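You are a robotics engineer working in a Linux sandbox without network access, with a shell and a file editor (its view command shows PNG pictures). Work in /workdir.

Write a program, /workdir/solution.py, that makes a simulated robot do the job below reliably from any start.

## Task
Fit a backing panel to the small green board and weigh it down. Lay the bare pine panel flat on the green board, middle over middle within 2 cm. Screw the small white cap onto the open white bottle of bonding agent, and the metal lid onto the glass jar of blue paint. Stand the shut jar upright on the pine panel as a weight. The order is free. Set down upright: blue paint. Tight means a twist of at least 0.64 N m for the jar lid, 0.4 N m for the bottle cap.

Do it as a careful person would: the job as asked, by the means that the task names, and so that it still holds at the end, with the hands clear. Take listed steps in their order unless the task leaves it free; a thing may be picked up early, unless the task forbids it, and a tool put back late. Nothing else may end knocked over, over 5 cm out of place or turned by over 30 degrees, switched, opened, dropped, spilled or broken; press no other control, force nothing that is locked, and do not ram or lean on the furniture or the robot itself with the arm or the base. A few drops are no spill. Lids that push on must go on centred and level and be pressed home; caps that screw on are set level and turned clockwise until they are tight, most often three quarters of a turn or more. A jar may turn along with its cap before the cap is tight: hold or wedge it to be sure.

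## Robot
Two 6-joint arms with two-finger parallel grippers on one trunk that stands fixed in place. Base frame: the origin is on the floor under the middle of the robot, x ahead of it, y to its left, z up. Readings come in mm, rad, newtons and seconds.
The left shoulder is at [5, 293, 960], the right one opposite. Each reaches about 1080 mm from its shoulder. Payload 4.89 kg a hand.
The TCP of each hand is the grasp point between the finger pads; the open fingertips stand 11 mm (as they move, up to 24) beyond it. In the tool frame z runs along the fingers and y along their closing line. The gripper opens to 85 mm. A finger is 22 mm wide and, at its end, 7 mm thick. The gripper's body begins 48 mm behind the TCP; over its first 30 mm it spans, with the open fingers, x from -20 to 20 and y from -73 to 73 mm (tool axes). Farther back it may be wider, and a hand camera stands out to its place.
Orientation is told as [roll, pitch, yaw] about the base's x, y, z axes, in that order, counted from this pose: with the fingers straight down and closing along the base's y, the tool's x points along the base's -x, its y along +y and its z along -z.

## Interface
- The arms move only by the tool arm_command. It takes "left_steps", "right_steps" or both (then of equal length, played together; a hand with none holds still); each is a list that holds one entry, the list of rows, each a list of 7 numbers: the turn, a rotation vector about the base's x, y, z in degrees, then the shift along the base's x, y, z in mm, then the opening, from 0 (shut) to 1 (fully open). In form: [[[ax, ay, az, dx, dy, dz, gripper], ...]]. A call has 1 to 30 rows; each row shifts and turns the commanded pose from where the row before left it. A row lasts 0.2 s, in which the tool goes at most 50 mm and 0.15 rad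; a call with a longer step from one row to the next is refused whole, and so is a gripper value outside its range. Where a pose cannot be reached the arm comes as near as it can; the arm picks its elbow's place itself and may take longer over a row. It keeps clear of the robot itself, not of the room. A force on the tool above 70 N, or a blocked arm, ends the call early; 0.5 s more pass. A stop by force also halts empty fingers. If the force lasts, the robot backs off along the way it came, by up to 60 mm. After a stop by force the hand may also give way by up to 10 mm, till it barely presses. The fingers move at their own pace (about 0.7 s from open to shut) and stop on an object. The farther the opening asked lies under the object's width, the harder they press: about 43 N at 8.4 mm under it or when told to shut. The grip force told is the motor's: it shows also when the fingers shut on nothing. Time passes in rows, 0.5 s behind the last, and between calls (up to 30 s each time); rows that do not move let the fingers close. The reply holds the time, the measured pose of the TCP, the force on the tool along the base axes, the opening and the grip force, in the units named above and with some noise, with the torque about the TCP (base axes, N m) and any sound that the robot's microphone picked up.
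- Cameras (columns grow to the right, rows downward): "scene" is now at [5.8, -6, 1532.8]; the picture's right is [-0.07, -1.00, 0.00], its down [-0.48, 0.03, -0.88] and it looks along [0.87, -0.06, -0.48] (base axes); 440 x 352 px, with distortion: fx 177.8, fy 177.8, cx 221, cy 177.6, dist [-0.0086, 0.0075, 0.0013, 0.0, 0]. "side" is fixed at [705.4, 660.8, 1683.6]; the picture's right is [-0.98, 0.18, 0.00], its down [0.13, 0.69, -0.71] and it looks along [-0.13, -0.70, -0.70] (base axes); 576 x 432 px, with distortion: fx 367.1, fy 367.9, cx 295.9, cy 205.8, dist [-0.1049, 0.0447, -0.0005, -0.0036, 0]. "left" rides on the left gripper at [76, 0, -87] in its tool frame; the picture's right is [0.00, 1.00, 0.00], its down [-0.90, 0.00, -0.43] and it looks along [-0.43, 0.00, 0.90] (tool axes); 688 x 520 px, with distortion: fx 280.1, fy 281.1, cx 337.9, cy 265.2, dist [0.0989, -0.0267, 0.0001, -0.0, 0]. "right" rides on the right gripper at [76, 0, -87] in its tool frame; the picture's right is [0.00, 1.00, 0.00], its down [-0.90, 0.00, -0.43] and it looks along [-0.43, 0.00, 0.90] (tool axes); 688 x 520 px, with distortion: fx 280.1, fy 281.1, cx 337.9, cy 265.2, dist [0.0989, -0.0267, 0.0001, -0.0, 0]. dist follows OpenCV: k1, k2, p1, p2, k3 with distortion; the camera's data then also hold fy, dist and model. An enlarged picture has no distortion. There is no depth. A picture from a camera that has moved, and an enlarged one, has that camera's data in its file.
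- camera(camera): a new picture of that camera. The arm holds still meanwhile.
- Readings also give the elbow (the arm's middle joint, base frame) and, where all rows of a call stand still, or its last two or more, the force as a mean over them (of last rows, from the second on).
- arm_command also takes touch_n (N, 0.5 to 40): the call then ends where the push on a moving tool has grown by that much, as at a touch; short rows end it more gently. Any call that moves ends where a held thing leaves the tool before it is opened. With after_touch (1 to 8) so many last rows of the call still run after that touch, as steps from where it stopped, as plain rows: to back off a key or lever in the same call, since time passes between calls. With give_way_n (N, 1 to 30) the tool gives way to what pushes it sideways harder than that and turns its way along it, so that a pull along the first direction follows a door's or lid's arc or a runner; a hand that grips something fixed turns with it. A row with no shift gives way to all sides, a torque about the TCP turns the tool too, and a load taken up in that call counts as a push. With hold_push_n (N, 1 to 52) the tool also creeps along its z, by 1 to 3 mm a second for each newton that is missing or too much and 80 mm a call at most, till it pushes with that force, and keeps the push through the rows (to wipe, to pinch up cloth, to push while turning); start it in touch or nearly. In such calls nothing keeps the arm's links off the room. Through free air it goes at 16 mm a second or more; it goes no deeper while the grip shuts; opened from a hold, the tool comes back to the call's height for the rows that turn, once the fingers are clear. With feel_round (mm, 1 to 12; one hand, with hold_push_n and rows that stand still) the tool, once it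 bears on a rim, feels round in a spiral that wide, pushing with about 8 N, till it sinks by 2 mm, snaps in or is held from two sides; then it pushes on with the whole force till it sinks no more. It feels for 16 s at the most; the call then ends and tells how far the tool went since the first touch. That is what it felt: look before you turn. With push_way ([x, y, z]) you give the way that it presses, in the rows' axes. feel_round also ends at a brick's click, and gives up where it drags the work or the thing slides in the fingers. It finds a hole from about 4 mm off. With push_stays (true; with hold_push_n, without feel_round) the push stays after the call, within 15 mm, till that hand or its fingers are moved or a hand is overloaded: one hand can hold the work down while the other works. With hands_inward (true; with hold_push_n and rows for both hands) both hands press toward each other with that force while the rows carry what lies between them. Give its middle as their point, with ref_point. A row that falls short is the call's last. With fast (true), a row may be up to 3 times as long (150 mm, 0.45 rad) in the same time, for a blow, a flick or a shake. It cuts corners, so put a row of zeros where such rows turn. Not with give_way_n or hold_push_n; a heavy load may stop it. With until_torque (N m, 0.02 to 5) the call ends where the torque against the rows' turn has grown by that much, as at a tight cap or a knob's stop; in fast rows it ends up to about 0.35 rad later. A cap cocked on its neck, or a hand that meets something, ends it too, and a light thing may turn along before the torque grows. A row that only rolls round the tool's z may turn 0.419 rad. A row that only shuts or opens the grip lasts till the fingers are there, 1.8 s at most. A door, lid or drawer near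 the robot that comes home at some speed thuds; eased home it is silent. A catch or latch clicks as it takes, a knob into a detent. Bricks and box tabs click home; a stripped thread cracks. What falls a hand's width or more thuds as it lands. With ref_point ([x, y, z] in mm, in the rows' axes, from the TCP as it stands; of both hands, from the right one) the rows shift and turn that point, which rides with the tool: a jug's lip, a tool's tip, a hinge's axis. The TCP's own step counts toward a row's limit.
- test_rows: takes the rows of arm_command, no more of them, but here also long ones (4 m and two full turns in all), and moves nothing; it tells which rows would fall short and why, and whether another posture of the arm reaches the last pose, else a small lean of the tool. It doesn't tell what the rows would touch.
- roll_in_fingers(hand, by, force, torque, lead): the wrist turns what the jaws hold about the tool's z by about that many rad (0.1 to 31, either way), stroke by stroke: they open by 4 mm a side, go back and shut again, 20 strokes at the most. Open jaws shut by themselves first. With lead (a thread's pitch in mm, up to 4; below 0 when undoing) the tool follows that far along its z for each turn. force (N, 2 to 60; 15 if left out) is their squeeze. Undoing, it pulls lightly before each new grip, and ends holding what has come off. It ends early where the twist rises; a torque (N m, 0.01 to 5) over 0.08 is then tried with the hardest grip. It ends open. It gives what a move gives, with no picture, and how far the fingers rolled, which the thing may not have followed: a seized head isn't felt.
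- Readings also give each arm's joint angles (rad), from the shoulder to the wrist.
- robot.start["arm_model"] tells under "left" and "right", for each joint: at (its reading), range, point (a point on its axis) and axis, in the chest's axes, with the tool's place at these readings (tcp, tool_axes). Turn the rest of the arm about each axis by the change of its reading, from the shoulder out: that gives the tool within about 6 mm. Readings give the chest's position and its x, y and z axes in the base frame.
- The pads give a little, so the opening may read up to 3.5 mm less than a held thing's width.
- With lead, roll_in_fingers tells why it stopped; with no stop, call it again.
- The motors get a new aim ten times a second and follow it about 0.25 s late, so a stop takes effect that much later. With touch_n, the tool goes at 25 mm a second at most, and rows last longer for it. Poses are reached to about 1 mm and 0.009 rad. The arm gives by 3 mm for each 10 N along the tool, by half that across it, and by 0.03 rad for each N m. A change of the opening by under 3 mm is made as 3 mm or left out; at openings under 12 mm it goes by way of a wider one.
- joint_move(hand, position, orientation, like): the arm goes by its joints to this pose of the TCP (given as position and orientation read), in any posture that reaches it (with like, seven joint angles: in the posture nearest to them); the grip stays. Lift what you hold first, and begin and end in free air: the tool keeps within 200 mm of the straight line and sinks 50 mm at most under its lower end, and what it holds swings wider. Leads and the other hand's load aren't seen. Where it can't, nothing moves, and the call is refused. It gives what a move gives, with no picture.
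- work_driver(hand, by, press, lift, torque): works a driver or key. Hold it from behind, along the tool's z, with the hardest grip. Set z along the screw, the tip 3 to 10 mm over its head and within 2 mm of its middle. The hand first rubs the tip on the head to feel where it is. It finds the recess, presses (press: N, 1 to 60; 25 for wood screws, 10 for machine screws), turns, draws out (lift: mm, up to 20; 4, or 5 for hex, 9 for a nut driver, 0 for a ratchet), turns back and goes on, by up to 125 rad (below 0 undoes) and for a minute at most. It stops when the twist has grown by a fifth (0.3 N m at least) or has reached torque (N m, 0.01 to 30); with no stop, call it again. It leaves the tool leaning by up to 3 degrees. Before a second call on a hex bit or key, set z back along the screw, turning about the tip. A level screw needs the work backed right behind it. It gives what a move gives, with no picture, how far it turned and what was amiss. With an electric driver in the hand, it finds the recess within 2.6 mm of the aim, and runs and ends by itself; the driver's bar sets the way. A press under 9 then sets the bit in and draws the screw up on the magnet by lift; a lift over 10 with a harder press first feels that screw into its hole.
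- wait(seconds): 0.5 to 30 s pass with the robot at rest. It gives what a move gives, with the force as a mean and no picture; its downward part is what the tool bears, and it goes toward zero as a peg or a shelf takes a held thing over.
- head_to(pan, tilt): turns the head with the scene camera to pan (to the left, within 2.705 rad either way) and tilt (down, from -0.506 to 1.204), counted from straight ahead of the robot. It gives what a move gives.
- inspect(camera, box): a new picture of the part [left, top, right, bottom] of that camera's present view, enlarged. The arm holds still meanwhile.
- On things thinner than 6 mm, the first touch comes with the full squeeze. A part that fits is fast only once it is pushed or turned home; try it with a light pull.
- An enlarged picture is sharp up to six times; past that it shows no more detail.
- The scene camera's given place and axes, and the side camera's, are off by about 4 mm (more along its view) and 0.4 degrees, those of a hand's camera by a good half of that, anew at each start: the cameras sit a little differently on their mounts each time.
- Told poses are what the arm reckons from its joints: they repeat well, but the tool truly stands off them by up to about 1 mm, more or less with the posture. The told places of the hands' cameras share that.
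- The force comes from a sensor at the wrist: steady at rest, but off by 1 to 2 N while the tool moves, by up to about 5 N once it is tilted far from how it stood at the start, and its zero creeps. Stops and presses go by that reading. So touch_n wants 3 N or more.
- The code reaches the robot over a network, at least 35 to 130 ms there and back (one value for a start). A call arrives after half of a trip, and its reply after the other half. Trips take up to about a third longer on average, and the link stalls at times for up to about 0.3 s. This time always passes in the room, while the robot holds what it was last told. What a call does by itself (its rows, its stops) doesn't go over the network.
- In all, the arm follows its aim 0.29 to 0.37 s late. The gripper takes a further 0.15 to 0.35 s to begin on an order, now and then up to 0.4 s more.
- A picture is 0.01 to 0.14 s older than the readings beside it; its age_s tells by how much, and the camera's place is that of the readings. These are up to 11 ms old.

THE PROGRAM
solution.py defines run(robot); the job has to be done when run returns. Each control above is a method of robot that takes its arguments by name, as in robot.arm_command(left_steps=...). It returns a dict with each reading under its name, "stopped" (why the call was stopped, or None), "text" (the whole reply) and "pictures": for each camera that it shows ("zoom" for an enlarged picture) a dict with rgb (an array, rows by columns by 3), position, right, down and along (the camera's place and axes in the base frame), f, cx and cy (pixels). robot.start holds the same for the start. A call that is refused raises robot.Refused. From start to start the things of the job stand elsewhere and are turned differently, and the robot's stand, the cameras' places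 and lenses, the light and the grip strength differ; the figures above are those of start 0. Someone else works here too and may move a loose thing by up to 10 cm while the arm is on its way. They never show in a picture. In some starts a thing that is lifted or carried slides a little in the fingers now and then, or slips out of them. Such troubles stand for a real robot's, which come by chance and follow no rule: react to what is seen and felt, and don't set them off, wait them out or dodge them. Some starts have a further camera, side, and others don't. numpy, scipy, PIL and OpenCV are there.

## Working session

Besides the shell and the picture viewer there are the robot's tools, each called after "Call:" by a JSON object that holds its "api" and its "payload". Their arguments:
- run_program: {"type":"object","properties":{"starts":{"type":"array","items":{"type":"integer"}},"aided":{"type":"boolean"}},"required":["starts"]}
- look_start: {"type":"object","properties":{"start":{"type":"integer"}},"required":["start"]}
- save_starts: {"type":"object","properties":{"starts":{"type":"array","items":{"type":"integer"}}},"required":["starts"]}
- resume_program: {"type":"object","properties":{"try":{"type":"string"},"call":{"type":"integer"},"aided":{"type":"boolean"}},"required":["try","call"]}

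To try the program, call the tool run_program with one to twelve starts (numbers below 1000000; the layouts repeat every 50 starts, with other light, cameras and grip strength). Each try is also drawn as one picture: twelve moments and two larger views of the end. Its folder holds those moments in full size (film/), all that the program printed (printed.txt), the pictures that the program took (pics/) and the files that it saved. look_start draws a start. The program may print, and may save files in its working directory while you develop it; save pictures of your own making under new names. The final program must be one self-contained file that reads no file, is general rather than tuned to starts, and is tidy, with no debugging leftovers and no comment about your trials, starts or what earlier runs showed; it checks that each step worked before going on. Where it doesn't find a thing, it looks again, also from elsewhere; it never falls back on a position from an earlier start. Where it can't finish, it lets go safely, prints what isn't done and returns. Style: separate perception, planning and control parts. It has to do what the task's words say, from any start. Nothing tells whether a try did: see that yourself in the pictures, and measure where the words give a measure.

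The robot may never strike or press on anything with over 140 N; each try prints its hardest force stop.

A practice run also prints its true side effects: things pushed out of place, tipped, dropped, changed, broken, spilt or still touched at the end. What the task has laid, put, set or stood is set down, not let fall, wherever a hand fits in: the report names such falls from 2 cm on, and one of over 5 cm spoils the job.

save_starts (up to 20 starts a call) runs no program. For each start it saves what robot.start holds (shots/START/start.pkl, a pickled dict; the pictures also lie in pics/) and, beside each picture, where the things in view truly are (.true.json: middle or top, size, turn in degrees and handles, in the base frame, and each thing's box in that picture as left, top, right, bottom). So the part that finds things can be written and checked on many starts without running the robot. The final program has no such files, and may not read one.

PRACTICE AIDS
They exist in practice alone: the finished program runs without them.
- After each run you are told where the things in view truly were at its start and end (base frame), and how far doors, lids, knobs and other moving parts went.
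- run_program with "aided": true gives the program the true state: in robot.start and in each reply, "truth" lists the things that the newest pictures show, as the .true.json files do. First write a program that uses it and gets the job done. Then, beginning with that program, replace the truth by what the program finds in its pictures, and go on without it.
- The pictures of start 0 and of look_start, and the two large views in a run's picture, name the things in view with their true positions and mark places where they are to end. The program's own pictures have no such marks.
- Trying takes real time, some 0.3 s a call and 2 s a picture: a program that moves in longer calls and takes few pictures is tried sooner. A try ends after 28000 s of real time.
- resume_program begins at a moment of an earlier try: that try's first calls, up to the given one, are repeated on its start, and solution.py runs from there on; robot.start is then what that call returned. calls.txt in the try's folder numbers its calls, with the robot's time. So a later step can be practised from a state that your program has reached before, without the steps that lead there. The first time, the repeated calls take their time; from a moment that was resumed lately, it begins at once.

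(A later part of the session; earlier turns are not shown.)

```bash
cd /workdir; cat src/60_job.py; cat dev/build.sh; cat dev/tail.py
```

```text
# ======================================================================================================
# The job: look, choose the next step, do it, and look again
# ======================================================================================================

# Place, yaw and lean (degrees) from which the left hand looks at the counter; the right hand mirrors them.
STATIONS = (((600, 340, 1230), 0, 18), ((620, 135, 1230), 0, 16), ((720, 230, 1150), -80, 0))
FURTHER_STATIONS = (((690, 150, 1170), -25, 25), ((560, 450, 1180), 10, 20))
ROUNDS, TRIES_PER_STEP = 40, 6


class Job:
    def __init__(self, robot):
        self.arms = Arms(robot)
        self.worker = Worker(self.arms)
        self.level, self.fan, self.scene = None, None, None
        self.shut, self.failures = set(), Counter()

    def look_from(self, stations):
        views = []
        for (x, y, z), yaw, lean in stations:
            poses = {hand: tool_pose([x, y * SIDE[hand], z], rad(yaw) * SIDE[hand], rad(lean)) for hand in HANDS}
            self.arms.move(poses, 45.0)
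            views += [self.arms.view(hand) for hand in HANDS]
        return views

    def shapes(self):
        containers = [SHUT[shape.name] if shape.name in self.shut else shape for shape in (BOTTLE, JAR)]
        return [*containers, PANEL, BOARD, *(closure for name, closure in CLOSURE.items() if name not in self.shut)]

    def survey(self):
        """Find all things anew; where one is missing, look from further places too."""
        expected = {}
        if self.scene:
            self.worker.go_home()
            expected = self.worker.planned.things
        self.arms.asked = dict.fromkeys(HANDS, OPEN)
        views = self.look_from(STATIONS)
        if self.level is None:
            self.level = calibrate(views, list(self.arms.lenses.values()))
        things = find_things(views, self.level, self.shapes(), expected)
        if len(things) < len(self.shapes()):
            views += self.look_from(FURTHER_STATIONS)
            things = find_things(views, self.level, self.shapes(), expected)
        self.arms.move(HOME, 45.0)
        self.fan = self.fan or Sight(views, things.values()).search(FAN, [self.level])
        cover = covered_counter(views, self.level, things.values())
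        edge = front_edge(cover)
        clutter = clutter_heights(views, cover, self.level, edge)
        self.scene = make_scene(self.level, things, (self.fan,) if self.fan else (), edge, clutter)
        self.worker.planned = self.scene

    def undone(self):
        """What is still to do, each with its planner, or with None while it has to wait for another step."""
        things = self.scene.things if self.scene else {}

        def lies_on(upper, lower, within):
            upper, lower = things.get(upper.name), things.get(lower.name)
            return upper and lower and abs(upper.at[2] - lower.top) < 5 and norm((upper.at - lower.at)[:2]) < within

        laid, jar_shut, bottle_shut = lies_on(PANEL, BOARD, 13), JAR.name in self.shut, BOTTLE.name in self.shut
        bottle, place = things.get(BOTTLE.name), self.worker.taken_from.get(BOTTLE.name)
        steps = [(LAYING, laid, partial(plan_laying, may_skew=self.failures[LAYING] > 1)),
                 ("shut the paint jar", jar_shut, partial(plan_shutting, shape=JAR, closure=LID)),
                 ("stand the jar on the panel", lies_on(JAR, PANEL, 18), plan_standing if laid and jar_shut else None),
                 ("shut the bottle", bottle_shut, partial(plan_shutting, shape=BOTTLE, closure=CAP)),
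                 (TIDYING, place is None or bottle and norm(bottle.at - place) < 35,
                  partial(plan_return, shape=BOTTLE, place=place) if bottle_shut else None)]
        return {name: planner for name, done, planner in steps if not done}

    def open_steps(self):
        """The steps that may be tried now; one that keeps failing comes after the others, and tidying comes last."""
        steps = [(name, planner) for name, planner in self.undone().items()
                 if planner and self.failures[name] < TRIES_PER_STEP]
        steps = [step for step in steps if step[0] != TIDYING] or steps
        return dict(sorted(steps, key=lambda step: self.failures[step[0]] // 2))

    def do(self, plan):
        if isinstance(plan, Carry):
            self.worker.carry(plan)
        elif isinstance(plan, Laying):
            self.worker.lay(plan)
        else:
            self.worker.shut(plan)
            self.shut.add(plan.container.shape.name)

    def advance(self):
        """Look and take one step; return whether there was anything left to try."""
        tried = self.open_steps()
        try:
            self.survey()
            tried = self.open_steps()
            if tried:
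                name, plan = plan_next(self.scene, tried)
                tried = [name]
                self.do(plan)
        except Trouble as trouble:
            print("Trouble:", trouble)
            self.failures.update(list(tried))
        return bool(tried)

    def stand_clear(self):
        with suppress(Trouble):
            if self.scene:
                self.worker.go_home()


def run(robot):
    job = Job(robot)
    for _ in range(ROUNDS):
        if not job.advance():
            break
    job.stand_clear()
    print("Not done: " + "; ".join(job.undone()) if job.undone() else "The job is done.")
#!/bin/bash
# dev/build.sh [debug]  -> solution.py
cd /workdir; cat src/*.py > solution.py
if [ "$1" = debug ]; then cat dev/tail.py >> solution.py; fi
python -c "import ast;ast.parse(open('/workdir/solution.py').read())" && wc -l solution.py


# ---------------------------------------------------------------- DEBUG TAIL (dev only)
import pickle, time, traceback, os
_print = print
LOG = open('log.txt', 'w', buffering=1)
def print(*a, **k):
    _print(*a, file=LOG)
    if str(a[0]).startswith(('Trouble', 'Not done', 'The job', 'END')): _print(*a)
np.set_printoptions(precision=2, suppress=True, linewidth=200)
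TN = {'pine panel': 'pine sample board', 'green board': 'green sample board', 'bottle': 'spare bonding agent bottle',
      'paint jar': 'blue paint jar', 'jar lid': 'jar lid', 'bottle cap': 'bottle cap'}
DBG = dict(truth={}, n=0, clock=0, views=[], moved={})
def _tat(name):
    t = DBG['truth'].get(TN[name])
    return None if t is None else np.array([*t['centre'][:2], t['foot_top_z'][0]])
def _err(th):
    t = _tat(th.shape.name)
    if t is None: return ''
    T = DBG['truth'][TN[th.shape.name]]
    return f"err {th.at - t}" + (f" dyaw {np.degrees(wrap(th.yaw - rad(T['yaw']), math.pi)):.1f}" if isinstance(th.shape, Board) else '') + (f" TILT {T['tilt']}" if T['tilt'] > 2 else '')
class Spy:
    def __init__(s, r): s.r = r; s.start = r.start; s.Refused = r.Refused; s.note(r.start)
    def note(s, rep):
        for t in rep.get('truth') or []:
            o = DBG['truth'].get(t['name'])
            if o and t['name'] in TN.values() and norm(np.array(o['centre']) - t['centre']) > 15:
                print(f"      truth: {t['name'][-10:]} {o['centre']} -> {t['centre']} tilt {t['tilt']}")
            DBG['truth'][t['name']] = t
    def __getattr__(s, name):
        def call(**k):
            DBG['n'] += 1
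            rep = getattr(s.r, name)(**k)
            if 'clock' in rep:
                DBG['clock'] = rep['clock']; DBG.setdefault('M', []).append(rep['left_moment'][2])
                hs = [h for h in HANDS if h + '_steps' in k] or HANDS
                ex = [l for l in rep['text'].split('\n') if not l.startswith(('left', 'right', 'chest', 'head pan', 'clock', 'stopped'))]
                o = {a: b for a, b in k.items() if not a.endswith('_steps')}
                print(f"   #{DBG['n']} t{rep['clock']:.0f}", *[f"{h[0]}{len(k.get(h + '_steps', [[]])[0])} {rep[h + '_position']} F{rep[h + '_force']} M{rep[h + '_moment'][2]} op{rep[h + '_opening']} g{rep[h + '_grip_force']} q{rep[h + '_joint angles'][-1]:.2f}" for h in hs], o or '', (rep['stopped'] or '')[:150], ex or '')
            s.note(rep)
            return rep
        return call
_view = Arms.view
def view(self, hand):
    pic = self.robot.camera(camera=hand)["pictures"][hand]
    v = View(pic, self.opening(hand), self.lenses[hand])
    v.rec = dict(pic=pic, op=self.opening(hand), hand=hand, truth=dict(DBG['truth']), n=DBG['n'])
    return v
Arms.view = view
def _dump(tag, views, **more):
    pickle.dump(dict(log=[v.rec for v in views], lens=[(v.lens.error, v.lens.tint) for v in views], truth=dict(DBG['truth']), **more), open(f"{DBG['n']:03d}_{tag}.pkl", 'wb'))
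_look = Worker.look
def look(self, hands):
    s = _look(self, hands); _dump('look', s, level=self.planned.level, things={k: (t.at, t.yaw, t.shape.height) for k, t in self.planned.things.items()}); return s
Worker.look = look
_track = Sight.track
def track(self, thing, *a, **k):
    r = _track(self, thing, *a, **k)
    if len(self.views) <= 2: print(f"  track {thing.shape.name} moved {r[0].at - thing.at} support {r[1]:.2f} {_err(r[0])}")
    return r
Sight.track = track
_ref = Sight.refine
def refine(self, thing):
    r = _ref(self, thing); print(f"  refine {thing.shape.name} moved {r.at - thing.at} {_err(r)}"); return r
Sight.refine = refine
_find = find_things
def find_things(views, level, shapes, *a, **k):
    t = time.process_time(); th = _find(views, level, shapes, *a, **k)
    print(f"SURVEY #{DBG['n']} t{DBG['clock']:.0f} level {level:.1f} cpu {time.process_time() - t:.1f}", 'MISSING' * (len(th) < len(shapes)), [s.name for s in shapes if s.name not in th] or '')
    for x in th.values(): print(f"  {x.shape.name} {x.at} {Sight(views).support(x):.2f} {_err(x)}")
    _dump('survey', views, level=level, shapes=[(s.name, s.height) for s in shapes])
    return th
_do = Job.do
def do(self, plan):
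    if isinstance(plan, Carry):
        z = plan.grip.pose.axes[:, 2]
        print('STEP carry', plan.thing.shape.name, plan.thing.at, '->', plan.goal, plan.grip.hand, 'lean %.0f' % np.degrees(np.arccos(min(1, -z[2]))))
    elif isinstance(plan, Laying): print('STEP lay', np.degrees(list(plan.leans.values())), 'ends' * plan.by_ends, plan.skew, plan.stopover and (plan.stopover.at, plan.stopover.yaw), 'fan', self.fan and self.fan.at)
    else: print('STEP shut', plan.container.shape.name)
    _do(self, plan)
Job.do = do
_rd = Worker.run_down
def run_down(self, closure, height):
    top = self.planned[JAR if closure.thing.shape is LID else BOTTLE].top
    h = _rd(self, closure, height); print(f'  depths {top - height:.1f} -> {top - h:.1f}'); return h
Worker.run_down = run_down
_ti = Worker.tighten
def tighten(self, shape, idle):
    DBG['M'] = []
    try: _ti(self, shape, idle)
    finally: print('  torques', shape.name, np.array(DBG['M']) - idle)
Worker.tighten = tighten
_bu = Sight.board_under
def board_under(self, panel, level):
    r = _bu(self, panel, level)
    if len(self.views) <= 2: print(f"  under {r.at - panel.at} {_err(r)}")
    return r
Sight.board_under = board_under
_run = run
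def run(robot):
    try: _run(Spy(robot))
    except Exception: traceback.print_exc(file=__import__('sys').stdout); raise
    print('END t', DBG['clock'], 'cpu %.0f' % time.process_time())
```

```bash
cd /workdir; cat src/40_arms.py src/50_hands.py
```

```text
# ======================================================================================================
# Control: the arms and their cameras
# ======================================================================================================

STILL = np.zeros(6)
ROWS_PER_CALL = 30


def steps_along(poses):
    """The turn (degrees) and shift from each pose to the next."""
    return [np.concatenate([np.degrees(turn_vector(b.axes @ a.axes.T)), b.at - a.at]) for a, b in zip(poses, poses[1:])]


def twist(degrees):
    """A step that turns about the vertical; clockwise is below zero."""
    return np.array([0, 0, degrees, 0, 0, 0])


class Arms:
    """Moves both arms and keeps their latest readings."""

    def __init__(self, robot):
        self.robot, self.reading = robot, robot.start
        self.asked = dict.fromkeys(HANDS, OPEN)
        self.lenses = {hand: Lens() for hand in HANDS}

    def read(self, hand, name):
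        return np.array(self.reading[f"{hand}_{name}"], float)

    def pose(self, hand):
        axes = Rotation.from_euler("xyz", self.read(hand, "orientation")).as_matrix() @ FINGERS_DOWN
        return Pose(self.read(hand, "position"), axes)

    def opening(self, hand):
        return float(self.read(hand, "opening"))

    def view(self, hand):
        return View(self.robot.camera(camera=hand)["pictures"][hand], self.opening(hand), self.lenses[hand])

    def play(self, steps, **options):
        """Play each hand's steps together; return why the robot stopped them early, or None."""
        count = max(map(len, steps.values()))
        rows = {hand: [[*map(float, step), self.asked[hand] / OPEN] for step in own + [STILL] * (count - len(own))]
                for hand, own in steps.items()}
        for first in range(0, count, ROWS_PER_CALL):
            part = {f"{hand}_steps": [own[first:first + ROWS_PER_CALL]] for hand, own in rows.items()}
            try:
                self.reading = self.robot.arm_command(**part, **options)
            except self.robot.Refused as refusal:
                raise Trouble(f"a motion was refused: {refusal}") from refusal
            if self.reading["stopped"]:
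                break
        return self.reading["stopped"]

    def follow(self, paths, **options):
        """Take each hand along its poses, the first of which is where it is."""
        stopped = self.play({hand: steps_along(poses) + [STILL] for hand, poses in paths.items()}, **options)
        if stopped:
            raise Trouble(stopped)
        if any(self.pose(hand).gap(poses[-1])[0] > 10 for hand, poses in paths.items()):
            raise Trouble("an arm fell short of its aim")

    def move(self, goals, step=30.0, **options):
        """Take each hand straight to its goal."""
        self.follow({hand: line(self.pose(hand), goal, step) for hand, goal in goals.items()}, **options)

    def settle(self, goals):
        """Take each hand straight to a near goal, and make up for what it misses by."""
        for _ in range(3):
            misses = [self.pose(hand).gap(goal) for hand, goal in goals.items()]
            if all(distance < 0.8 and angle < 0.01 for distance, angle in misses):
                break
            self.move(goals, 10.0)

    def approach(self, goals):
        """Go slowly to goals that lie close to things; a touch on the way is trouble."""
        self.move(goals, 5.0, touch_n=8)
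        self.settle(goals)

    def feel_along(self, hands, shift):
        """Shift the hands gently until they meet resistance; return whether they did."""
        count = math.ceil(norm(shift) / 1.25)
        return bool(self.play(dict.fromkeys(hands, [np.append(np.zeros(3), shift / count)] * count), touch_n=4))

    def rest(self):
        """Stand still for a moment, so that the forces are read as means."""
        self.reading = self.robot.wait(seconds=0.5)

    def undo_thread(self, hand):
        try:
            self.reading = self.robot.roll_in_fingers(hand=hand, by=-12, force=40, lead=-3)
        except self.robot.Refused as refusal:
            raise Trouble(f"unscrewing was refused: {refusal}") from refusal

    def set_opening(self, hand, opening):
        self.asked[hand] = opening
        self.play({hand: [STILL]})

    def holds(self, hand, width):
        return width - 6 < self.opening(hand) < width + 3 and self.read(hand, "grip_force") > 8


# ======================================================================================================
# Control: carrying out the planned steps
# ======================================================================================================

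NEAR = 15.0
SEATED_DEPTH = {CAP: 3.0, LID: 5.5}     # how far a closure's foot at least lies under the rim when it sits on the thread
HOME_DEPTH = 9.5                        # and when it is screwed down
SNUG_TORQUE = {CAP: 0.12, LID: 0.2}
LEAST_TORQUE = {CAP: 0.4, LID: 0.64}


@dataclass(frozen=True)
class Load:
    """A thing in a grip: where it was taken from, and the place of its foot in the tool frame."""
    grip: Grip
    thing: Thing
    foot: np.ndarray

    def placed(self, tool):
        return replace(self.thing, at=tool.to_base(self.foot))


class Pinch:
    """Both hands at the panel, whose frame they keep track of."""
    FORCE = 9.0

    def __init__(self, arms, laying, pose):
        self.arms, self.laying, self.pose = arms, laying, pose
        self.gap, self.idle = 0.0, None

    def squeeze(self):
        apart = self.arms.read("left", "force") - self.arms.read("right", "force")
        return (apart - self.idle) @ self.pose.axes[:, 1] / 2

    def holds(self):
        self.arms.rest()
        return self.squeeze() > self.FORCE / 3

    def take(self):
        arms = self.arms
        arms.approach(self.laying.goals(self.pose, 8))
        arms.rest()
        self.idle = arms.read("left", "force") - arms.read("right", "force")
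        arms.move(self.laying.goals(self.pose, 0), 2.0)
        self.press()

    def press(self):
        self.gap = 0.0
        self.arms.rest()
        while (missing := self.FORCE - self.squeeze()) > 1.5:
            if self.gap < -7:
                raise Trouble("the panel is not between the hands")
            inward = min(2.0, missing / 2.6)
            self.shift_outward(-inward)
            self.gap -= inward

    def shift_outward(self, distance):
        count = math.ceil(abs(distance) / 2)
        step = np.concatenate([np.zeros(3), self.pose.axes[:, 1] * distance / count])
        self.arms.play({hand: [SIDE[hand] * step] * count + [STILL] * 3 for hand in HANDS})

    def follow(self, poses, step=25.0):
        poses = smooth_path(poses, step)
        try:
            self.arms.follow({hand: [self.laying.goals(pose, self.gap)[hand] for pose in poses] for hand in HANDS})
        finally:
            tool = self.arms.pose("left").at
            self.pose = min(poses[::-1], key=lambda pose: norm(self.laying.goals(pose, 0)["left"].at - tool) // 5)

    def set_down(self, goal):
        """Lower the panel to a goal; return whether it has met something there."""
        self.follow([self.pose, goal + UP * max(8.0, self.pose.at[2] - goal.at[2]), goal + UP * 8], 10.0)
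        height = self.arms.pose("left").at[2]
        touched = self.arms.feel_along(HANDS, UP * -16)
        self.pose += UP * (self.arms.pose("left").at[2] - height)
        return touched

    def let_go(self):
        if self.idle is not None:
            self.shift_outward(7 - self.gap)
        self.arms.move({hand: self.arms.pose(hand) + UP * 80 for hand in HANDS}, 15.0)


class Worker:
    """Carries out planned steps, checks by sight and feel as it goes, and keeps track of where things should be."""

    def __init__(self, arms):
        self.arms, self.planned = arms, None
        self.taken_from = {}

    @property
    def scene(self):
        arms = {hand: Arm(hand, self.arms.pose(hand), self.arms.opening(hand)) for hand in HANDS}
        return replace(self.planned, arms=arms)

    def look(self, hands):
        return [self.arms.view(hand) for hand in hands]

    def locate(self, views, thing):
        """The thing's exact place, as the hands see it from close by."""
        found = Sight(views, self.planned.others(thing)).locate(thing)
        if found is None:
            raise Trouble(f"the {thing.shape.name} is not where it was expected")
        self.planned = self.planned.with_thing(found)
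        return found

    def confirm(self, views, thing):
        found = self.locate(views, thing)
        if norm(found.at - thing.at) > NEAR:
            raise Trouble(f"the {thing.shape.name} has been moved")
        return found

    def travel(self, hand, goal, opening):
        gap, poses = plan_transit(self.scene, hand, self.arms.pose(hand), goal, opening)
        if gap < 3:
            raise NoWay(f"no clear way for the {hand} hand")
        self.arms.asked[hand] = opening
        self.arms.follow({hand: poses})

    def go_home(self):
        """Take both hands clear by the roomiest way there is, and by feel where that is tight."""
        for hand in HANDS:
            if self.arms.pose(hand).gap(HOME[hand])[0] > NEAR:
                gap, poses = plan_transit(self.scene, hand, self.arms.pose(hand), HOME[hand], self.arms.asked[hand])
                self.arms.follow({hand: poses}, **({"touch_n": 10} if gap < 0 else {}))

    @contextmanager
    def gripping(self, grip, thing, hard=False):
        """Look where exactly a thing is and shut the hand on it; after the block, let go and draw back."""
        arms, hand = self.arms, grip.hand
        self.travel(hand, grip.pose + grip.back, grip.opening)
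        if grip.lookout:
            self.travel(OTHER[hand], grip.lookout, OPEN)
        found = self.confirm(self.look([OTHER[hand] if grip.lookout else hand]), thing)
        pose = grip.pose + (found.at - thing.at)
        arms.move({hand: pose + grip.back})
        try:
            arms.approach({hand: pose})
            arms.set_opening(hand, 0 if hard else grip.gentle)
            if not arms.holds(hand, grip.width):
                raise Trouble(f"the {thing.shape.name} is not between the fingers")
            yield Load(grip, found, arms.pose(hand).to_local(found.at))
        finally:
            arms.set_opening(hand, min(arms.opening(hand) + 4, grip.opening))
            arms.set_opening(hand, grip.opening)
            arms.move({hand: arms.pose(hand) + grip.back}, 10.0)

    def holds(self, load):
        return self.arms.holds(load.grip.hand, load.grip.width)

    def bring(self, load, goal):
        """Carry a held thing to just above a goal."""
        hand = load.grip.hand
        pose = self.arms.pose(hand)
        shifts = carry_route(self.scene, hand, pose, load.placed(pose), goal)
        if shifts is None:
            raise NoWay(f"no way to carry the {load.thing.shape.name}")
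        self.arms.follow({hand: smooth_path([pose] + [pose + shift for shift in shifts], 16.0)})
        if not self.holds(load):
            raise Trouble(f"the {load.thing.shape.name} has slipped out")
        self.planned = self.planned.with_thing(load.placed(self.arms.pose(hand)))

    def set_down(self, load, goal):
        """Lower a held thing by feel, as it may have slid, and a little more, so that the hand no longer bears it."""
        arms, hand = self.arms, load.grip.hand
        shift = goal - load.placed(arms.pose(hand)).at
        above = min(-shift[2], OVER_THINGS)
        arms.move({hand: arms.pose(hand) + (shift + UP * above)}, 10.0)
        if not arms.feel_along([hand], UP * -(above + 10)):
            raise Trouble(f"nothing was felt under the {load.thing.shape.name}")
        arms.move({hand: arms.pose(hand) + UP * -4})
        self.planned = self.planned.with_thing(replace(load.thing, at=goal))

    @contextmanager
    def putting_back(self, load):
        """If the block meets trouble while the thing is still held, set that down where it came from."""
        try:
            yield
        except Trouble:
            self.arms.rest()
            if self.holds(load):
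                self.arms.set_opening(load.grip.hand, load.grip.gentle)
                self.bring(load, load.thing.at)
                self.set_down(load, load.thing.at)
            raise

    def carry(self, plan):
        with self.gripping(plan.grip, plan.thing) as load, self.putting_back(load):
            self.taken_from.setdefault(load.thing.shape.name, load.thing.at)
            goal = plan.goal
            self.bring(load, goal)
            if plan.onto:
                goal = goal + self.confirm(self.look([plan.grip.hand]), plan.onto).at - plan.onto.at
            self.set_down(load, goal)

    def lay(self, plan):
        arms, panel = self.arms, self.planned[PANEL]
        for hand, pose in plan.goals(plan.frame(panel) + UP * 90, 8).items():
            self.travel(hand, pose, plan.opening)
        panel = self.confirm(self.look(HANDS), panel)
        arms.move(plan.goals(plan.frame(panel) + UP * 90, 8))
        pinch = Pinch(arms, plan, plan.frame(panel))
        try:
            pinch.take()
            try:
                if plan.stopover:
                    self.lay_at(pinch, plan.stopover)
                else:
                    self.lay_on_board(pinch)
            except Trouble:
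                if pinch.holds():
                    self.lay_at(pinch, panel)
                raise
        finally:
            pinch.let_go()

    def lay_at(self, pinch, panel):
        goal = pinch.laying.frame(panel)
        pinch.follow(panel_route(self.scene, pinch.laying, pinch.pose, goal, 15))
        pinch.set_down(goal)
        self.planned = self.planned.with_thing(panel)

    def lay_on_board(self, pinch):
        """Lay the held panel on the board, and follow the board if it is moved meanwhile."""
        laying = pinch.laying
        for _ in range(4):
            board = self.planned[BOARD]
            panel = laid_on(board, laying.skew)
            if laying.gap(self.scene, panel) < 2:
                break
            pinch.follow(panel_route(self.scene, laying, pinch.pose, laying.frame(panel), 60))
            if not pinch.holds():
                raise Trouble("the panel has slipped out")
            self.planned = self.planned.with_thing(laying.panel(pinch.pose))
            found = self.locate(self.look(HANDS), board)
            if norm(found.at - board.at) < NEAR:
                panel = laid_on(found, laying.skew)
                touched = pinch.set_down(laying.frame(panel))
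                self.planned = self.planned.with_thing(panel)
                board = Sight(self.look(HANDS), self.planned.others(board)).board_under(panel, self.planned.level)
                if touched and norm(board.at - found.at) < 10:
                    return
                self.planned = self.planned.with_thing(board)
                pinch.press()
        raise Trouble("the green board has been moved")

    def shut(self, plan):
        shape = plan.closure.shape
        with self.gripping(plan.hold, plan.container, hard=True) as held:
            container = Sight(self.look([TURNER]), self.planned.others(held.thing)).refine(held.thing)
            fetch = plan_fetching(self.scene, plan.closure, container)
            with self.gripping(fetch.grip, plan.closure) as closure:
                if container.bears(closure.thing):
                    self.unscrew(closure.grip)
                with self.putting_back(closure):
                    self.bring(closure, fetch.goal)
                    idle = self.arms.read(TURNER, "moment")[2]
                    height = self.set_on(container, closure)
                self.planned = self.planned.without(shape)
                if container.top - self.run_down(closure, height) < HOME_DEPTH:
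                    raise Trouble(f"the {shape.name} has jammed before it was down")
                self.tighten(shape, idle)
        self.planned = self.planned.with_thing(replace(container, shape=SHUT[container.shape.name]))

    def unscrew(self, grip):
        """Lift a closure that sits badly off its container, and unscrew it if a light pull does not free it."""
        arms = self.arms
        if arms.feel_along([TURNER], UP * 15):
            arms.undo_thread(TURNER)
            arms.set_opening(TURNER, grip.gentle)
            arms.move({TURNER: arms.pose(TURNER) + UP * 15}, 2.0, touch_n=10)

    def set_on(self, container, closure):
        """Set the closure, held above the neck, down so that it sits on the thread; return the height of its foot."""
        arms, shape = self.arms, closure.thing.shape
        arms.set_opening(TURNER, 0)
        views = self.look([TURNER])
        tool = views[0].tool
        foot = tool.to_local(Sight(views).slid(closure.placed(tool)).at)
        if shape is CAP:    # the lid hides too much of the jar for this
            container = Sight(views, self.planned.others(container)).refine(container)
        neck = container.at + UP * container.shape.height
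        above = tool_pose(neck + UP * 5, math.atan2(-tool.axes[1, 0], -tool.axes[0, 0]))

        def depth():
            return neck[2] - arms.pose(TURNER).to_base(foot)[2]

        arms.settle({TURNER: above + above.axes @ -foot})
        if arms.feel_along([TURNER], UP * -20) and depth() < SEATED_DEPTH[shape]:
            arms.play({TURNER: [STILL] * 3}, hold_push_n=8, feel_round=4)
        if not SEATED_DEPTH[shape] < depth() < 14 or not self.holds(closure):
            raise Trouble(f"the {shape.name} does not sit on the neck")
        return neck[2] - depth()

    def regrip(self, shape, roll, opening):
        """Open, turn the hand back to this angle of its last joint, and shut to this opening."""
        arms = self.arms
        arms.set_opening(TURNER, min(OPEN, shape.pinch[0] + 12))
        back = math.degrees(roll - arms.read(TURNER, "joint angles")[-1])
        count = math.ceil(abs(back) / 20)
        arms.play({TURNER: [twist(back / count)] * count + [STILL] * 2})
        arms.set_opening(TURNER, opening)

    def run_down(self, closure, height):
        """Turn the closure clockwise, stroke by stroke, until it gets snug; return the height of its foot then."""
        arms, shape = self.arms, closure.thing.shape
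        arms.set_opening(TURNER, closure.grip.gentle)
        for _ in range(4):
            above = arms.pose(TURNER).at[2] - height
            count = max(1, int(math.degrees(arms.read(TURNER, "joint angles")[-1] + ROLL_END) / 10.5))
            stopped = arms.play({TURNER: [twist(-10.5)] * count}, hold_push_n=6, until_torque=SNUG_TORQUE[shape])
            height = arms.pose(TURNER).at[2] - above
            if stopped:
                return height
            self.regrip(shape, ROLL_END, closure.grip.gentle)
        raise Trouble(f"the {shape.name} turns and turns without getting tight")

    def tighten(self, shape, idle):
        """Turn on in small steps with the hardest grip until the wrist feels well over the least torque."""
        arms = self.arms
        wanted, torques = 1.4 * LEAST_TORQUE[shape], [0.0]
        arms.set_opening(TURNER, 0)
        while torques[-1] < wanted and len(torques) < 16:
            roll = arms.read(TURNER, "joint angles")[-1]
            if roll < -ROLL_END - 0.1:
                self.regrip(shape, roll + math.pi, 0)
            arms.play({TURNER: [twist(-np.clip((wanted - torques[-1]) / 0.05, 1.5, 3))] + [STILL] * 3})
            torques.append(arms.read(TURNER, "moment")[2] - idle)
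        if max(torques) < 1.1 * LEAST_TORQUE[shape]:
            raise Trouble(f"the {shape.name} did not get tight")
```

```bash
cd /workdir; cat src/00_head.py src/10_geometry.py src/30_scene.py
```

```text
"""Lay the pine panel on the green board, shut the bottle and the paint jar, and stand the jar on the panel.

Parts: geometry and the robot's model, perception, planning, control, and the job itself.
Lengths are in mm, angles in rad, and everything is in the base frame unless it says otherwise.
"""
import heapq
import itertools
import math
from collections import Counter
from contextlib import contextmanager, suppress
from dataclasses import dataclass, replace
from functools import cache, cached_property, partial

import cv2
import numpy as np
from scipy import ndimage, optimize
from scipy.spatial.transform import Rotation


# ======================================================================================================
# Geometry and the robot's model
# ======================================================================================================

HANDS = ("left", "right")
SIDE = {"left": 1, "right": -1}
OTHER = {"left": "right", "right": "left"}
UP = np.array([0.0, 0.0, 1.0])
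FINGERS_DOWN = np.diag([-1.0, 1.0, -1.0])
OPEN = 85.0
rad = math.radians


class Trouble(Exception):
    """A step did not work; the message says what was seen or felt."""


class NoWay(Trouble):
    """No clear motion was found for a step."""


def turn(vector):
    return Rotation.from_rotvec(vector).as_matrix()


def turn_vector(matrix):
    return Rotation.from_matrix(matrix).as_rotvec()


def heading(angle):
    return np.array([math.cos(angle), math.sin(angle), 0.0])


def wrap(angle, period=2 * math.pi):
    return (angle + period / 2) % period - period / 2


def norm(vector):
    return float(np.linalg.norm(vector))


@dataclass(frozen=True)
class Pose:
    """A place and three axes (the matrix's columns)."""
    at: np.ndarray
    axes: np.ndarray

    def __add__(self, shift):
        return Pose(self.at + shift, self.axes)

    def to_base(self, points):
        return self.at + np.asarray(points) @ self.axes.T

    def to_local(self, points):
        return (np.asarray(points) - self.at) @ self.axes

    def carrying(self, local):
        """A pose that is given in this pose's frame, in the base frame."""
        return Pose(self.to_base(local.at), self.axes @ local.axes)

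    def toward(self, other, share):
        swing = turn_vector(other.axes @ self.axes.T)
        return Pose(self.at + (other.at - self.at) * share, turn(swing * share) @ self.axes)

    def gap(self, other):
        """Distance and angle to another pose."""
        return norm(other.at - self.at), norm(turn_vector(other.axes @ self.axes.T))


def tool_pose(at, yaw=0.0, lean=0.0):
    """Fingers tipped from straight down by lean toward the heading yaw, with the camera behind them."""
    return Pose(np.asarray(at, float), turn(UP * yaw) @ turn([0, -lean, 0]) @ FINGERS_DOWN)


def finger_reach(opening):
    """How far the fingertips stand beyond the TCP at this opening."""
    return -33.0 + math.sqrt(57.5 ** 2 - (opening / 2 - 5.6) ** 2)


def hand_boxes(opening):
    """The hand as boxes (low corner, high corner) in the tool frame: fingers first, then palm and camera."""
    half, tip = opening / 2, finger_reach(opening)
    knuckle = 64 + opening / 9
    finger = [((-11, half, tip - 6), (11, half + 8, tip)),
              ((-11, half, tip - 38), (11, half + 14, tip - 6)),
              ((-19, half, tip - 55), (19, half + 33, tip - 38)),
              ((-19, half * 0.7, -68), (19, (half + 33 + knuckle) / 2, tip - 50)),
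              ((-19, 10, -95), (19, knuckle, -58))]
    mirrored = [((a[0], -b[1], a[2]), (b[0], -a[1], b[2])) for a, b in finger]
    body = [((-20, -40, -100), (20, 40, -48)), ((-59, -20, -121), (-28, 20, -84)), ((63, -14, -117), (96, 14, -83))]
    return np.array(finger + mirrored + body, float)


def box_corners(box):
    return np.array(list(itertools.product(*box.T)))


@cache
def hand_points(opening):
    """Points all over the hand, in the tool frame."""
    return np.concatenate([list(itertools.product(*(np.linspace(a, b, math.ceil((b - a) / 20) + 1) for a, b in box.T)))
                           for box in hand_boxes(opening)])


# The right arm; the left one is its mirror image.
ARM_BASE = np.array([60.0, -420.0, 960.0])
UPPER_ARM, FOREARM, WRIST_SIDE, WRIST_OUT, WRIST_TO_TCP = 425.0, 392.0, 134.0, 100.0, 242.0
JOINT_LOW = np.array([-2.967, -1.658, 0.035, -1.152, -2.967, -3.054])
JOINT_HIGH = np.array([2.967, 1.955, 2.862, 4.765, 2.967, 3.054])


def mirror(hand):
    return np.array([1.0, -SIDE[hand], 1.0])


def arm_chain(hand, angles):
    """The joints' places from the elbow to the wrist, and the tool's pose."""
    swing, shoulder, elbow, pitch, tilt, roll = angles
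    out, aside = heading(swing), heading(swing + math.pi / 2)
    bend = shoulder + elbow - pitch
    link = math.cos(bend) * out - math.sin(bend) * UP
    along = math.cos(tilt) * aside - math.sin(tilt) * (math.sin(bend) * out + math.cos(bend) * UP)
    across = math.sin(roll) * np.cross(link, along) - math.cos(roll) * link
    joints = ARM_BASE + np.cumsum([UPPER_ARM * (math.sin(shoulder) * out + math.cos(shoulder) * UP),
                                   FOREARM * (math.sin(shoulder + elbow) * out + math.cos(shoulder + elbow) * UP),
                                   WRIST_SIDE * aside, WRIST_OUT * link], 0)
    joints, along, across = joints * mirror(hand), along * mirror(hand), across * mirror(hand)
    return joints, Pose(joints[-1] + WRIST_TO_TCP * along, np.column_stack([across, np.cross(along, across), along]))


def arm_angles(hand, pose, spare=0.06):
    """Joint angles for a tool pose with the elbow up, or None where a joint would come near its end."""
    along, across = pose.axes[:, 2] * mirror(hand), pose.axes[:, 0] * mirror(hand)
    wrist = pose.at * mirror(hand) - WRIST_TO_TCP * along - ARM_BASE
    swing = math.atan2(wrist[1], wrist[0]) - math.asin(min(1.0, WRIST_SIDE / math.hypot(wrist[0], wrist[1])))
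    out, aside = heading(swing), heading(swing + math.pi / 2)
    tilt = math.acos(max(-1.0, min(1.0, along @ aside)))
    bend = math.atan2(-along @ out, -along[2])
    link = math.cos(bend) * out - math.sin(bend) * UP
    ahead, above = (wrist - WRIST_OUT * link) @ out, wrist[2] - WRIST_OUT * link[2]
    fold = (ahead ** 2 + above ** 2 - UPPER_ARM ** 2 - FOREARM ** 2) / (2 * UPPER_ARM * FOREARM)
    if abs(fold) > 0.98 or math.sin(tilt) < 0.3:
        return None
    elbow = math.acos(fold)
    shoulder = math.atan2(ahead, above) - math.atan2(FOREARM * math.sin(elbow), UPPER_ARM + FOREARM * fold)
    pitch = (shoulder + elbow - bend - JOINT_LOW[3]) % (2 * math.pi) + JOINT_LOW[3]
    angles = np.array([swing, shoulder, elbow, pitch, tilt, math.atan2(across @ np.cross(link, along), -across @ link)])
    return angles if (angles > JOINT_LOW + spare).all() and (angles < JOINT_HIGH - spare).all() else None


def arm_balls(hand, angles):
    """Middles and radii of balls that enclose the forearm and the wrist."""
    (elbow, first, second, third), tool = arm_chain(hand, angles)
    middles = [*np.linspace(elbow, first, 6), (first + second) / 2, second, third,
               *tool.to_base([[0, 0, -190], [0, 0, -150], [0, 0, -115]])]
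    return np.array(middles), np.array([62.0] * 9 + [55, 42, 42])


@dataclass(frozen=True)
class Arm:
    """An arm with its tool at a pose, as something that is in the way."""
    hand: str
    tool: Pose
    opening: float

    def distance(self, points):
        boxes = hand_boxes(self.opening)
        local = self.tool.to_local(points)[..., None, :]
        beyond = np.maximum(boxes[:, 0] - local, local - boxes[:, 1])
        gaps = (np.linalg.norm(np.maximum(beyond, 0), axis=-1) + np.minimum(beyond.max(-1), 0)).min(-1)
        angles = arm_angles(self.hand, self.tool, spare=0.0)
        if angles is None:
            return gaps
        middles, radii = arm_balls(self.hand, angles)
        return np.minimum(gaps, (np.linalg.norm(points[..., None, :] - middles, axis=-1) - radii).min(-1))


# ======================================================================================================
# Planning: the scene and clear motions through it
# ======================================================================================================

CABINET_FRONT, CABINET_UNDERSIDE = 780.0, 1390.0
ROOMY = 25.0
OVER_COUNTER, OVER_THINGS = 12.0, 19.0
HOME = {hand: tool_pose([400, 430 * SIDE[hand], 1230]) for hand in HANDS}


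@dataclass(frozen=True)
class Scene:
    """The counter, its clutter (heights, distances to it) and fixtures, the things by name and the arms by hand."""
    level: float
    edge: float
    clutter: np.ndarray
    to_clutter: np.ndarray
    fixtures: tuple
    things: dict
    arms: dict

    def __getitem__(self, shape):
        if shape.name not in self.things:
            raise NoWay(f"the {shape.name} is not to be seen")
        return self.things[shape.name]

    def with_thing(self, thing):
        return replace(self, things={**self.things, thing.shape.name: thing})

    def without(self, *shapes):
        names = [shape.name for shape in shapes]
        return replace(self, things={name: thing for name, thing in self.things.items() if name not in names})

    def with_arm(self, arm):
        return replace(self, arms={**self.arms, arm.hand: arm})

    def clutter_gaps(self, points):
        layer = np.clip((points[..., 2] - self.level) // 10, 0, self.to_clutter.shape[2] - 1).astype(int)
        return self.to_clutter[(*ROOM_GRID.index(points), layer)]

    def others(self, thing):
        return list(self.without(thing.shape).things.values())

    def room_for(self, thing):
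        """The least gap between a thing and all else on the counter."""
        skin = thing.skin()
        gaps = [min(other.distance(skin).min(), thing.distance(other.skin()).min()) for other in self.others(thing)]
        return min([self.clutter_gaps(skin).min(), *gaps])

    def arm_gap(self, hand, pose, opening):
        """The least room around an arm with its tool at this pose, ROOMY at the most; below 0 if it can't be there.

        The clutter's bulk is overrated, so it only ever makes a pose tight."""
        angles = arm_angles(hand, pose)
        if angles is None:
            return -99.0
        middles, radii = arm_balls(hand, angles)
        points = np.concatenate([pose.to_base(hand_points(opening)), middles])
        radii = np.concatenate([np.zeros(len(points) - len(radii)), radii])
        if (box_distance(self.edge - points[:, 0], points[:, 2] - self.level) < radii + 1).any():
            return -99.0
        near_arms = [arm for arm in self.arms.values() if arm.hand != hand and norm(arm.tool.at - pose.at) < 500]
        gaps = [solid.distance(points) for solid in [*self.fixtures, *self.things.values(), *near_arms]]
        gaps.append(box_distance(CABINET_FRONT - points[:, 0], CABINET_UNDERSIDE - points[:, 2]))
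        gaps.append(np.maximum(self.clutter_gaps(points), radii) + 5)
        return min(ROOMY, np.min(gaps - radii))

    def path_gap(self, hand, poses, opening):
        if not arm_follows(hand, poses):
            return -99.0
        return min(self.arm_gap(hand, pose, opening) for pose in poses)

    def relief(self, *arms):
        """How high a carried thing has to pass over each cell, with the hands of these arms in the way too."""
        ground, hands = ROOM_GRID.points(self.level), np.zeros(ROOM_GRID.shape)
        for arm in arms:
            points = arm.tool.to_base(hand_points(arm.opening))
            points = points[points[:, 0] > ROOM_GRID.LOW[0]]
            np.maximum.at(hands, ROOM_GRID.index(points), points[:, 2] - self.level)
        heights = np.maximum(ndimage.grey_dilation(self.clutter, size=(5, 5)), ndimage.grey_dilation(hands, size=(9, 9)))
        for solid in self.things.values():
            heights = np.maximum(heights, (solid.top - self.level) * (solid.beside(ground) < 9))
        return heights


def make_scene(level, things, fixtures, edge, clutter):
    """The scene with the arms at home; a block stands in for what a raised panel hides under itself."""
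    filled = clutter[..., None] > np.arange(0, 300, 10)
    filled[-1, 0, 0] = True
    to_clutter = ndimage.distance_transform_edt(~filled, sampling=(ROOM_GRID.cell, ROOM_GRID.cell, 10))
    arms = {hand: Arm(hand, HOME[hand], OPEN) for hand in HANDS}
    scene = Scene(level, edge, clutter, to_clutter, fixtures, things, arms)
    panel = things.get(PANEL.name)
    if panel and panel.at[2] > level + BOARD.height + 6:
        return scene.with_thing(Thing(Board("stand", 80.0, 80.0, panel.at[2] - level), np.append(panel.at[:2], level)))
    return scene


def arm_follows(hand, poses):
    """Whether the arm reaches all of these poses without a joint having to swing round."""
    angles = [arm_angles(hand, pose) for pose in poses]
    return all(each is not None for each in angles) and np.abs(np.diff(angles, axis=0)).max(initial=0) < 1.0


def line(start, goal, step=30.0, swing=0.12):
    """Poses along the straight way, from the start to the goal."""
    distance, angle = start.gap(goal)
    count = max(math.ceil(distance / step), math.ceil(angle / swing - 1e-6))
    return [start.toward(goal, k / count) for k in range(count)] + [goal]


def smooth_path(poses, step):
    """The same way in steps of this length at the most, gathering speed at its start and losing it at its end."""
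    along = np.cumsum([0.0] + [distance + 200 * angle + 1e-6 for distance, angle in map(Pose.gap, poses, poses[1:])])
    speeds = np.arange(1, math.ceil(along[-1] / step) + 5)
    speeds = np.minimum(np.minimum(speeds, speeds[::-1]), 5)
    places = np.interp(np.cumsum(speeds) / speeds.sum() * along[-1], along, np.arange(len(poses)))
    return poses[:1] + [poses[int(k)].toward(poses[math.ceil(k)], k % 1) for k in places]


def joint_line(hand, start, goal):
    """Poses along which all joints turn evenly from the start to the goal."""
    first, last = arm_angles(hand, start, spare=0.0), arm_angles(hand, goal, spare=0.0)
    if first is None or last is None:
        return line(start, goal)
    for count in itertools.count(max(1, math.ceil(np.abs(last - first).max() / 0.13)), 2):
        poses = [arm_chain(hand, angles)[1] for angles in np.linspace(first, last, count + 1)]
        if all(distance < 42 and angle < 0.135 for distance, angle in map(Pose.gap, poses, poses[1:])):
            return poses


def plan_transit(scene, hand, start, goal, opening):
    """A way through free air and its least gap: direct if that is roomy, else higher and clear of the wall cabinet."""
    def way_out(pose, back, rise, height, front):
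        risen = pose + -back * pose.axes[:, 2]
        risen += UP * max(0.0, scene.level + rise - risen.at[2])
        gate = Pose(np.array([min(risen.at[0], front), risen.at[1], max(risen.at[2], scene.level + height)]), pose.axes)
        return line(pose, risen)[:-1] + line(risen, gate)[:-1] + [gate]

    wanted = min(20.0, scene.arm_gap(hand, start, opening), scene.arm_gap(hand, goal, opening)) - 1
    ways = []
    detours = ((0, 0, 2e3), (200, 0, 2e3), (0, 230, 700), (170, 230, 700), (200, 280, 640), (280, 0, 2e3))
    for back, detour in itertools.product((0, 70), detours):
        out, into = way_out(start, back, *detour), way_out(goal, back, *detour)
        poses = out[:-1] + joint_line(hand, out[-1], into[-1]) + into[-2::-1]
        ways.append((min(scene.arm_gap(hand, pose, opening) for pose in poses[1:]), poses))
        if ways[-1][0] >= wanted:
            break
    return max(ways, key=lambda way: way[0])


def needed_lift(relief, level, body, places):
    """How far a body (points, as it stands) has to be lifted to pass at each of some places (shifts from there)."""
    body = body[body[:, 2] < level + relief.max()]
    under = relief[ROOM_GRID.index(body[:, :2] + places[..., None, :2])]
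    return np.where(under > 0, level + under - body[:, 2], 0).max(-1, initial=0)


def plan_route(scene, hand, body, start, goal, radius):
    """Shifts that take a body from start to goal, low and round other things, and over them only where it must."""
    grid = Grid(10.0)
    relief = scene.relief(scene.arms[OTHER[hand]])
    lifts = np.array([needed_lift(relief, scene.level, body, row - start[:2]) for row in grid.xy])
    cost = 1 + np.minimum(lifts, 1) * 6 + lifts / 3
    cost += 0.5 * blur(cost, 1.2)
    cost[grid.xy[..., 0] < min(scene.edge + radius + 10, start[0] - 10, goal[0] - 10)] = 1e4
    way = grid.xy[tuple(np.array(cheapest_way(cost, grid.index(start), grid.index(goal))).T)]
    way = ndimage.gaussian_filter1d(np.vstack([start[:2], way[1:-1], goal[:2]]), 1.2, axis=0, mode="nearest")
    places = np.vstack([start[:2], way[1:-1], goal[:2]]) - start[:2]
    heights = np.maximum(needed_lift(relief, scene.level, body, places), 0)
    heights[-1] = max(heights[-1], goal[2] - start[2])
    return np.column_stack([places, eased(np.where(heights > 0, heights + OVER_THINGS, OVER_COUNTER))])


def eased(heights):
    """Heights along a way, raised so that each rise comes early and none is steep."""
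    heights = ndimage.maximum_filter1d(heights, 3)
    steps = np.arange(len(heights))
    return (heights - 15 * np.abs(steps[:, None] - steps)).max(1)


def cheapest_way(cost, start, goal):
    start, goal = tuple(map(int, start)), tuple(map(int, goal))
    before, queue = {}, [(0.0, start, None)]
    while goal not in before:
        total, cell, previous = heapq.heappop(queue)
        if cell not in before:
            before[cell] = previous
            for di, dj in itertools.product((-1, 0, 1), repeat=2):
                i, j = cell[0] + di, cell[1] + dj
                if 0 <= i < cost.shape[0] and 0 <= j < cost.shape[1] and (i, j) not in before:
                    heapq.heappush(queue, (total + cost[i, j] * math.hypot(di, dj), (i, j), cell))
    way = [goal]
    while way[-1] != start:
        way.append(before[way[-1]])
    return way[::-1]
```

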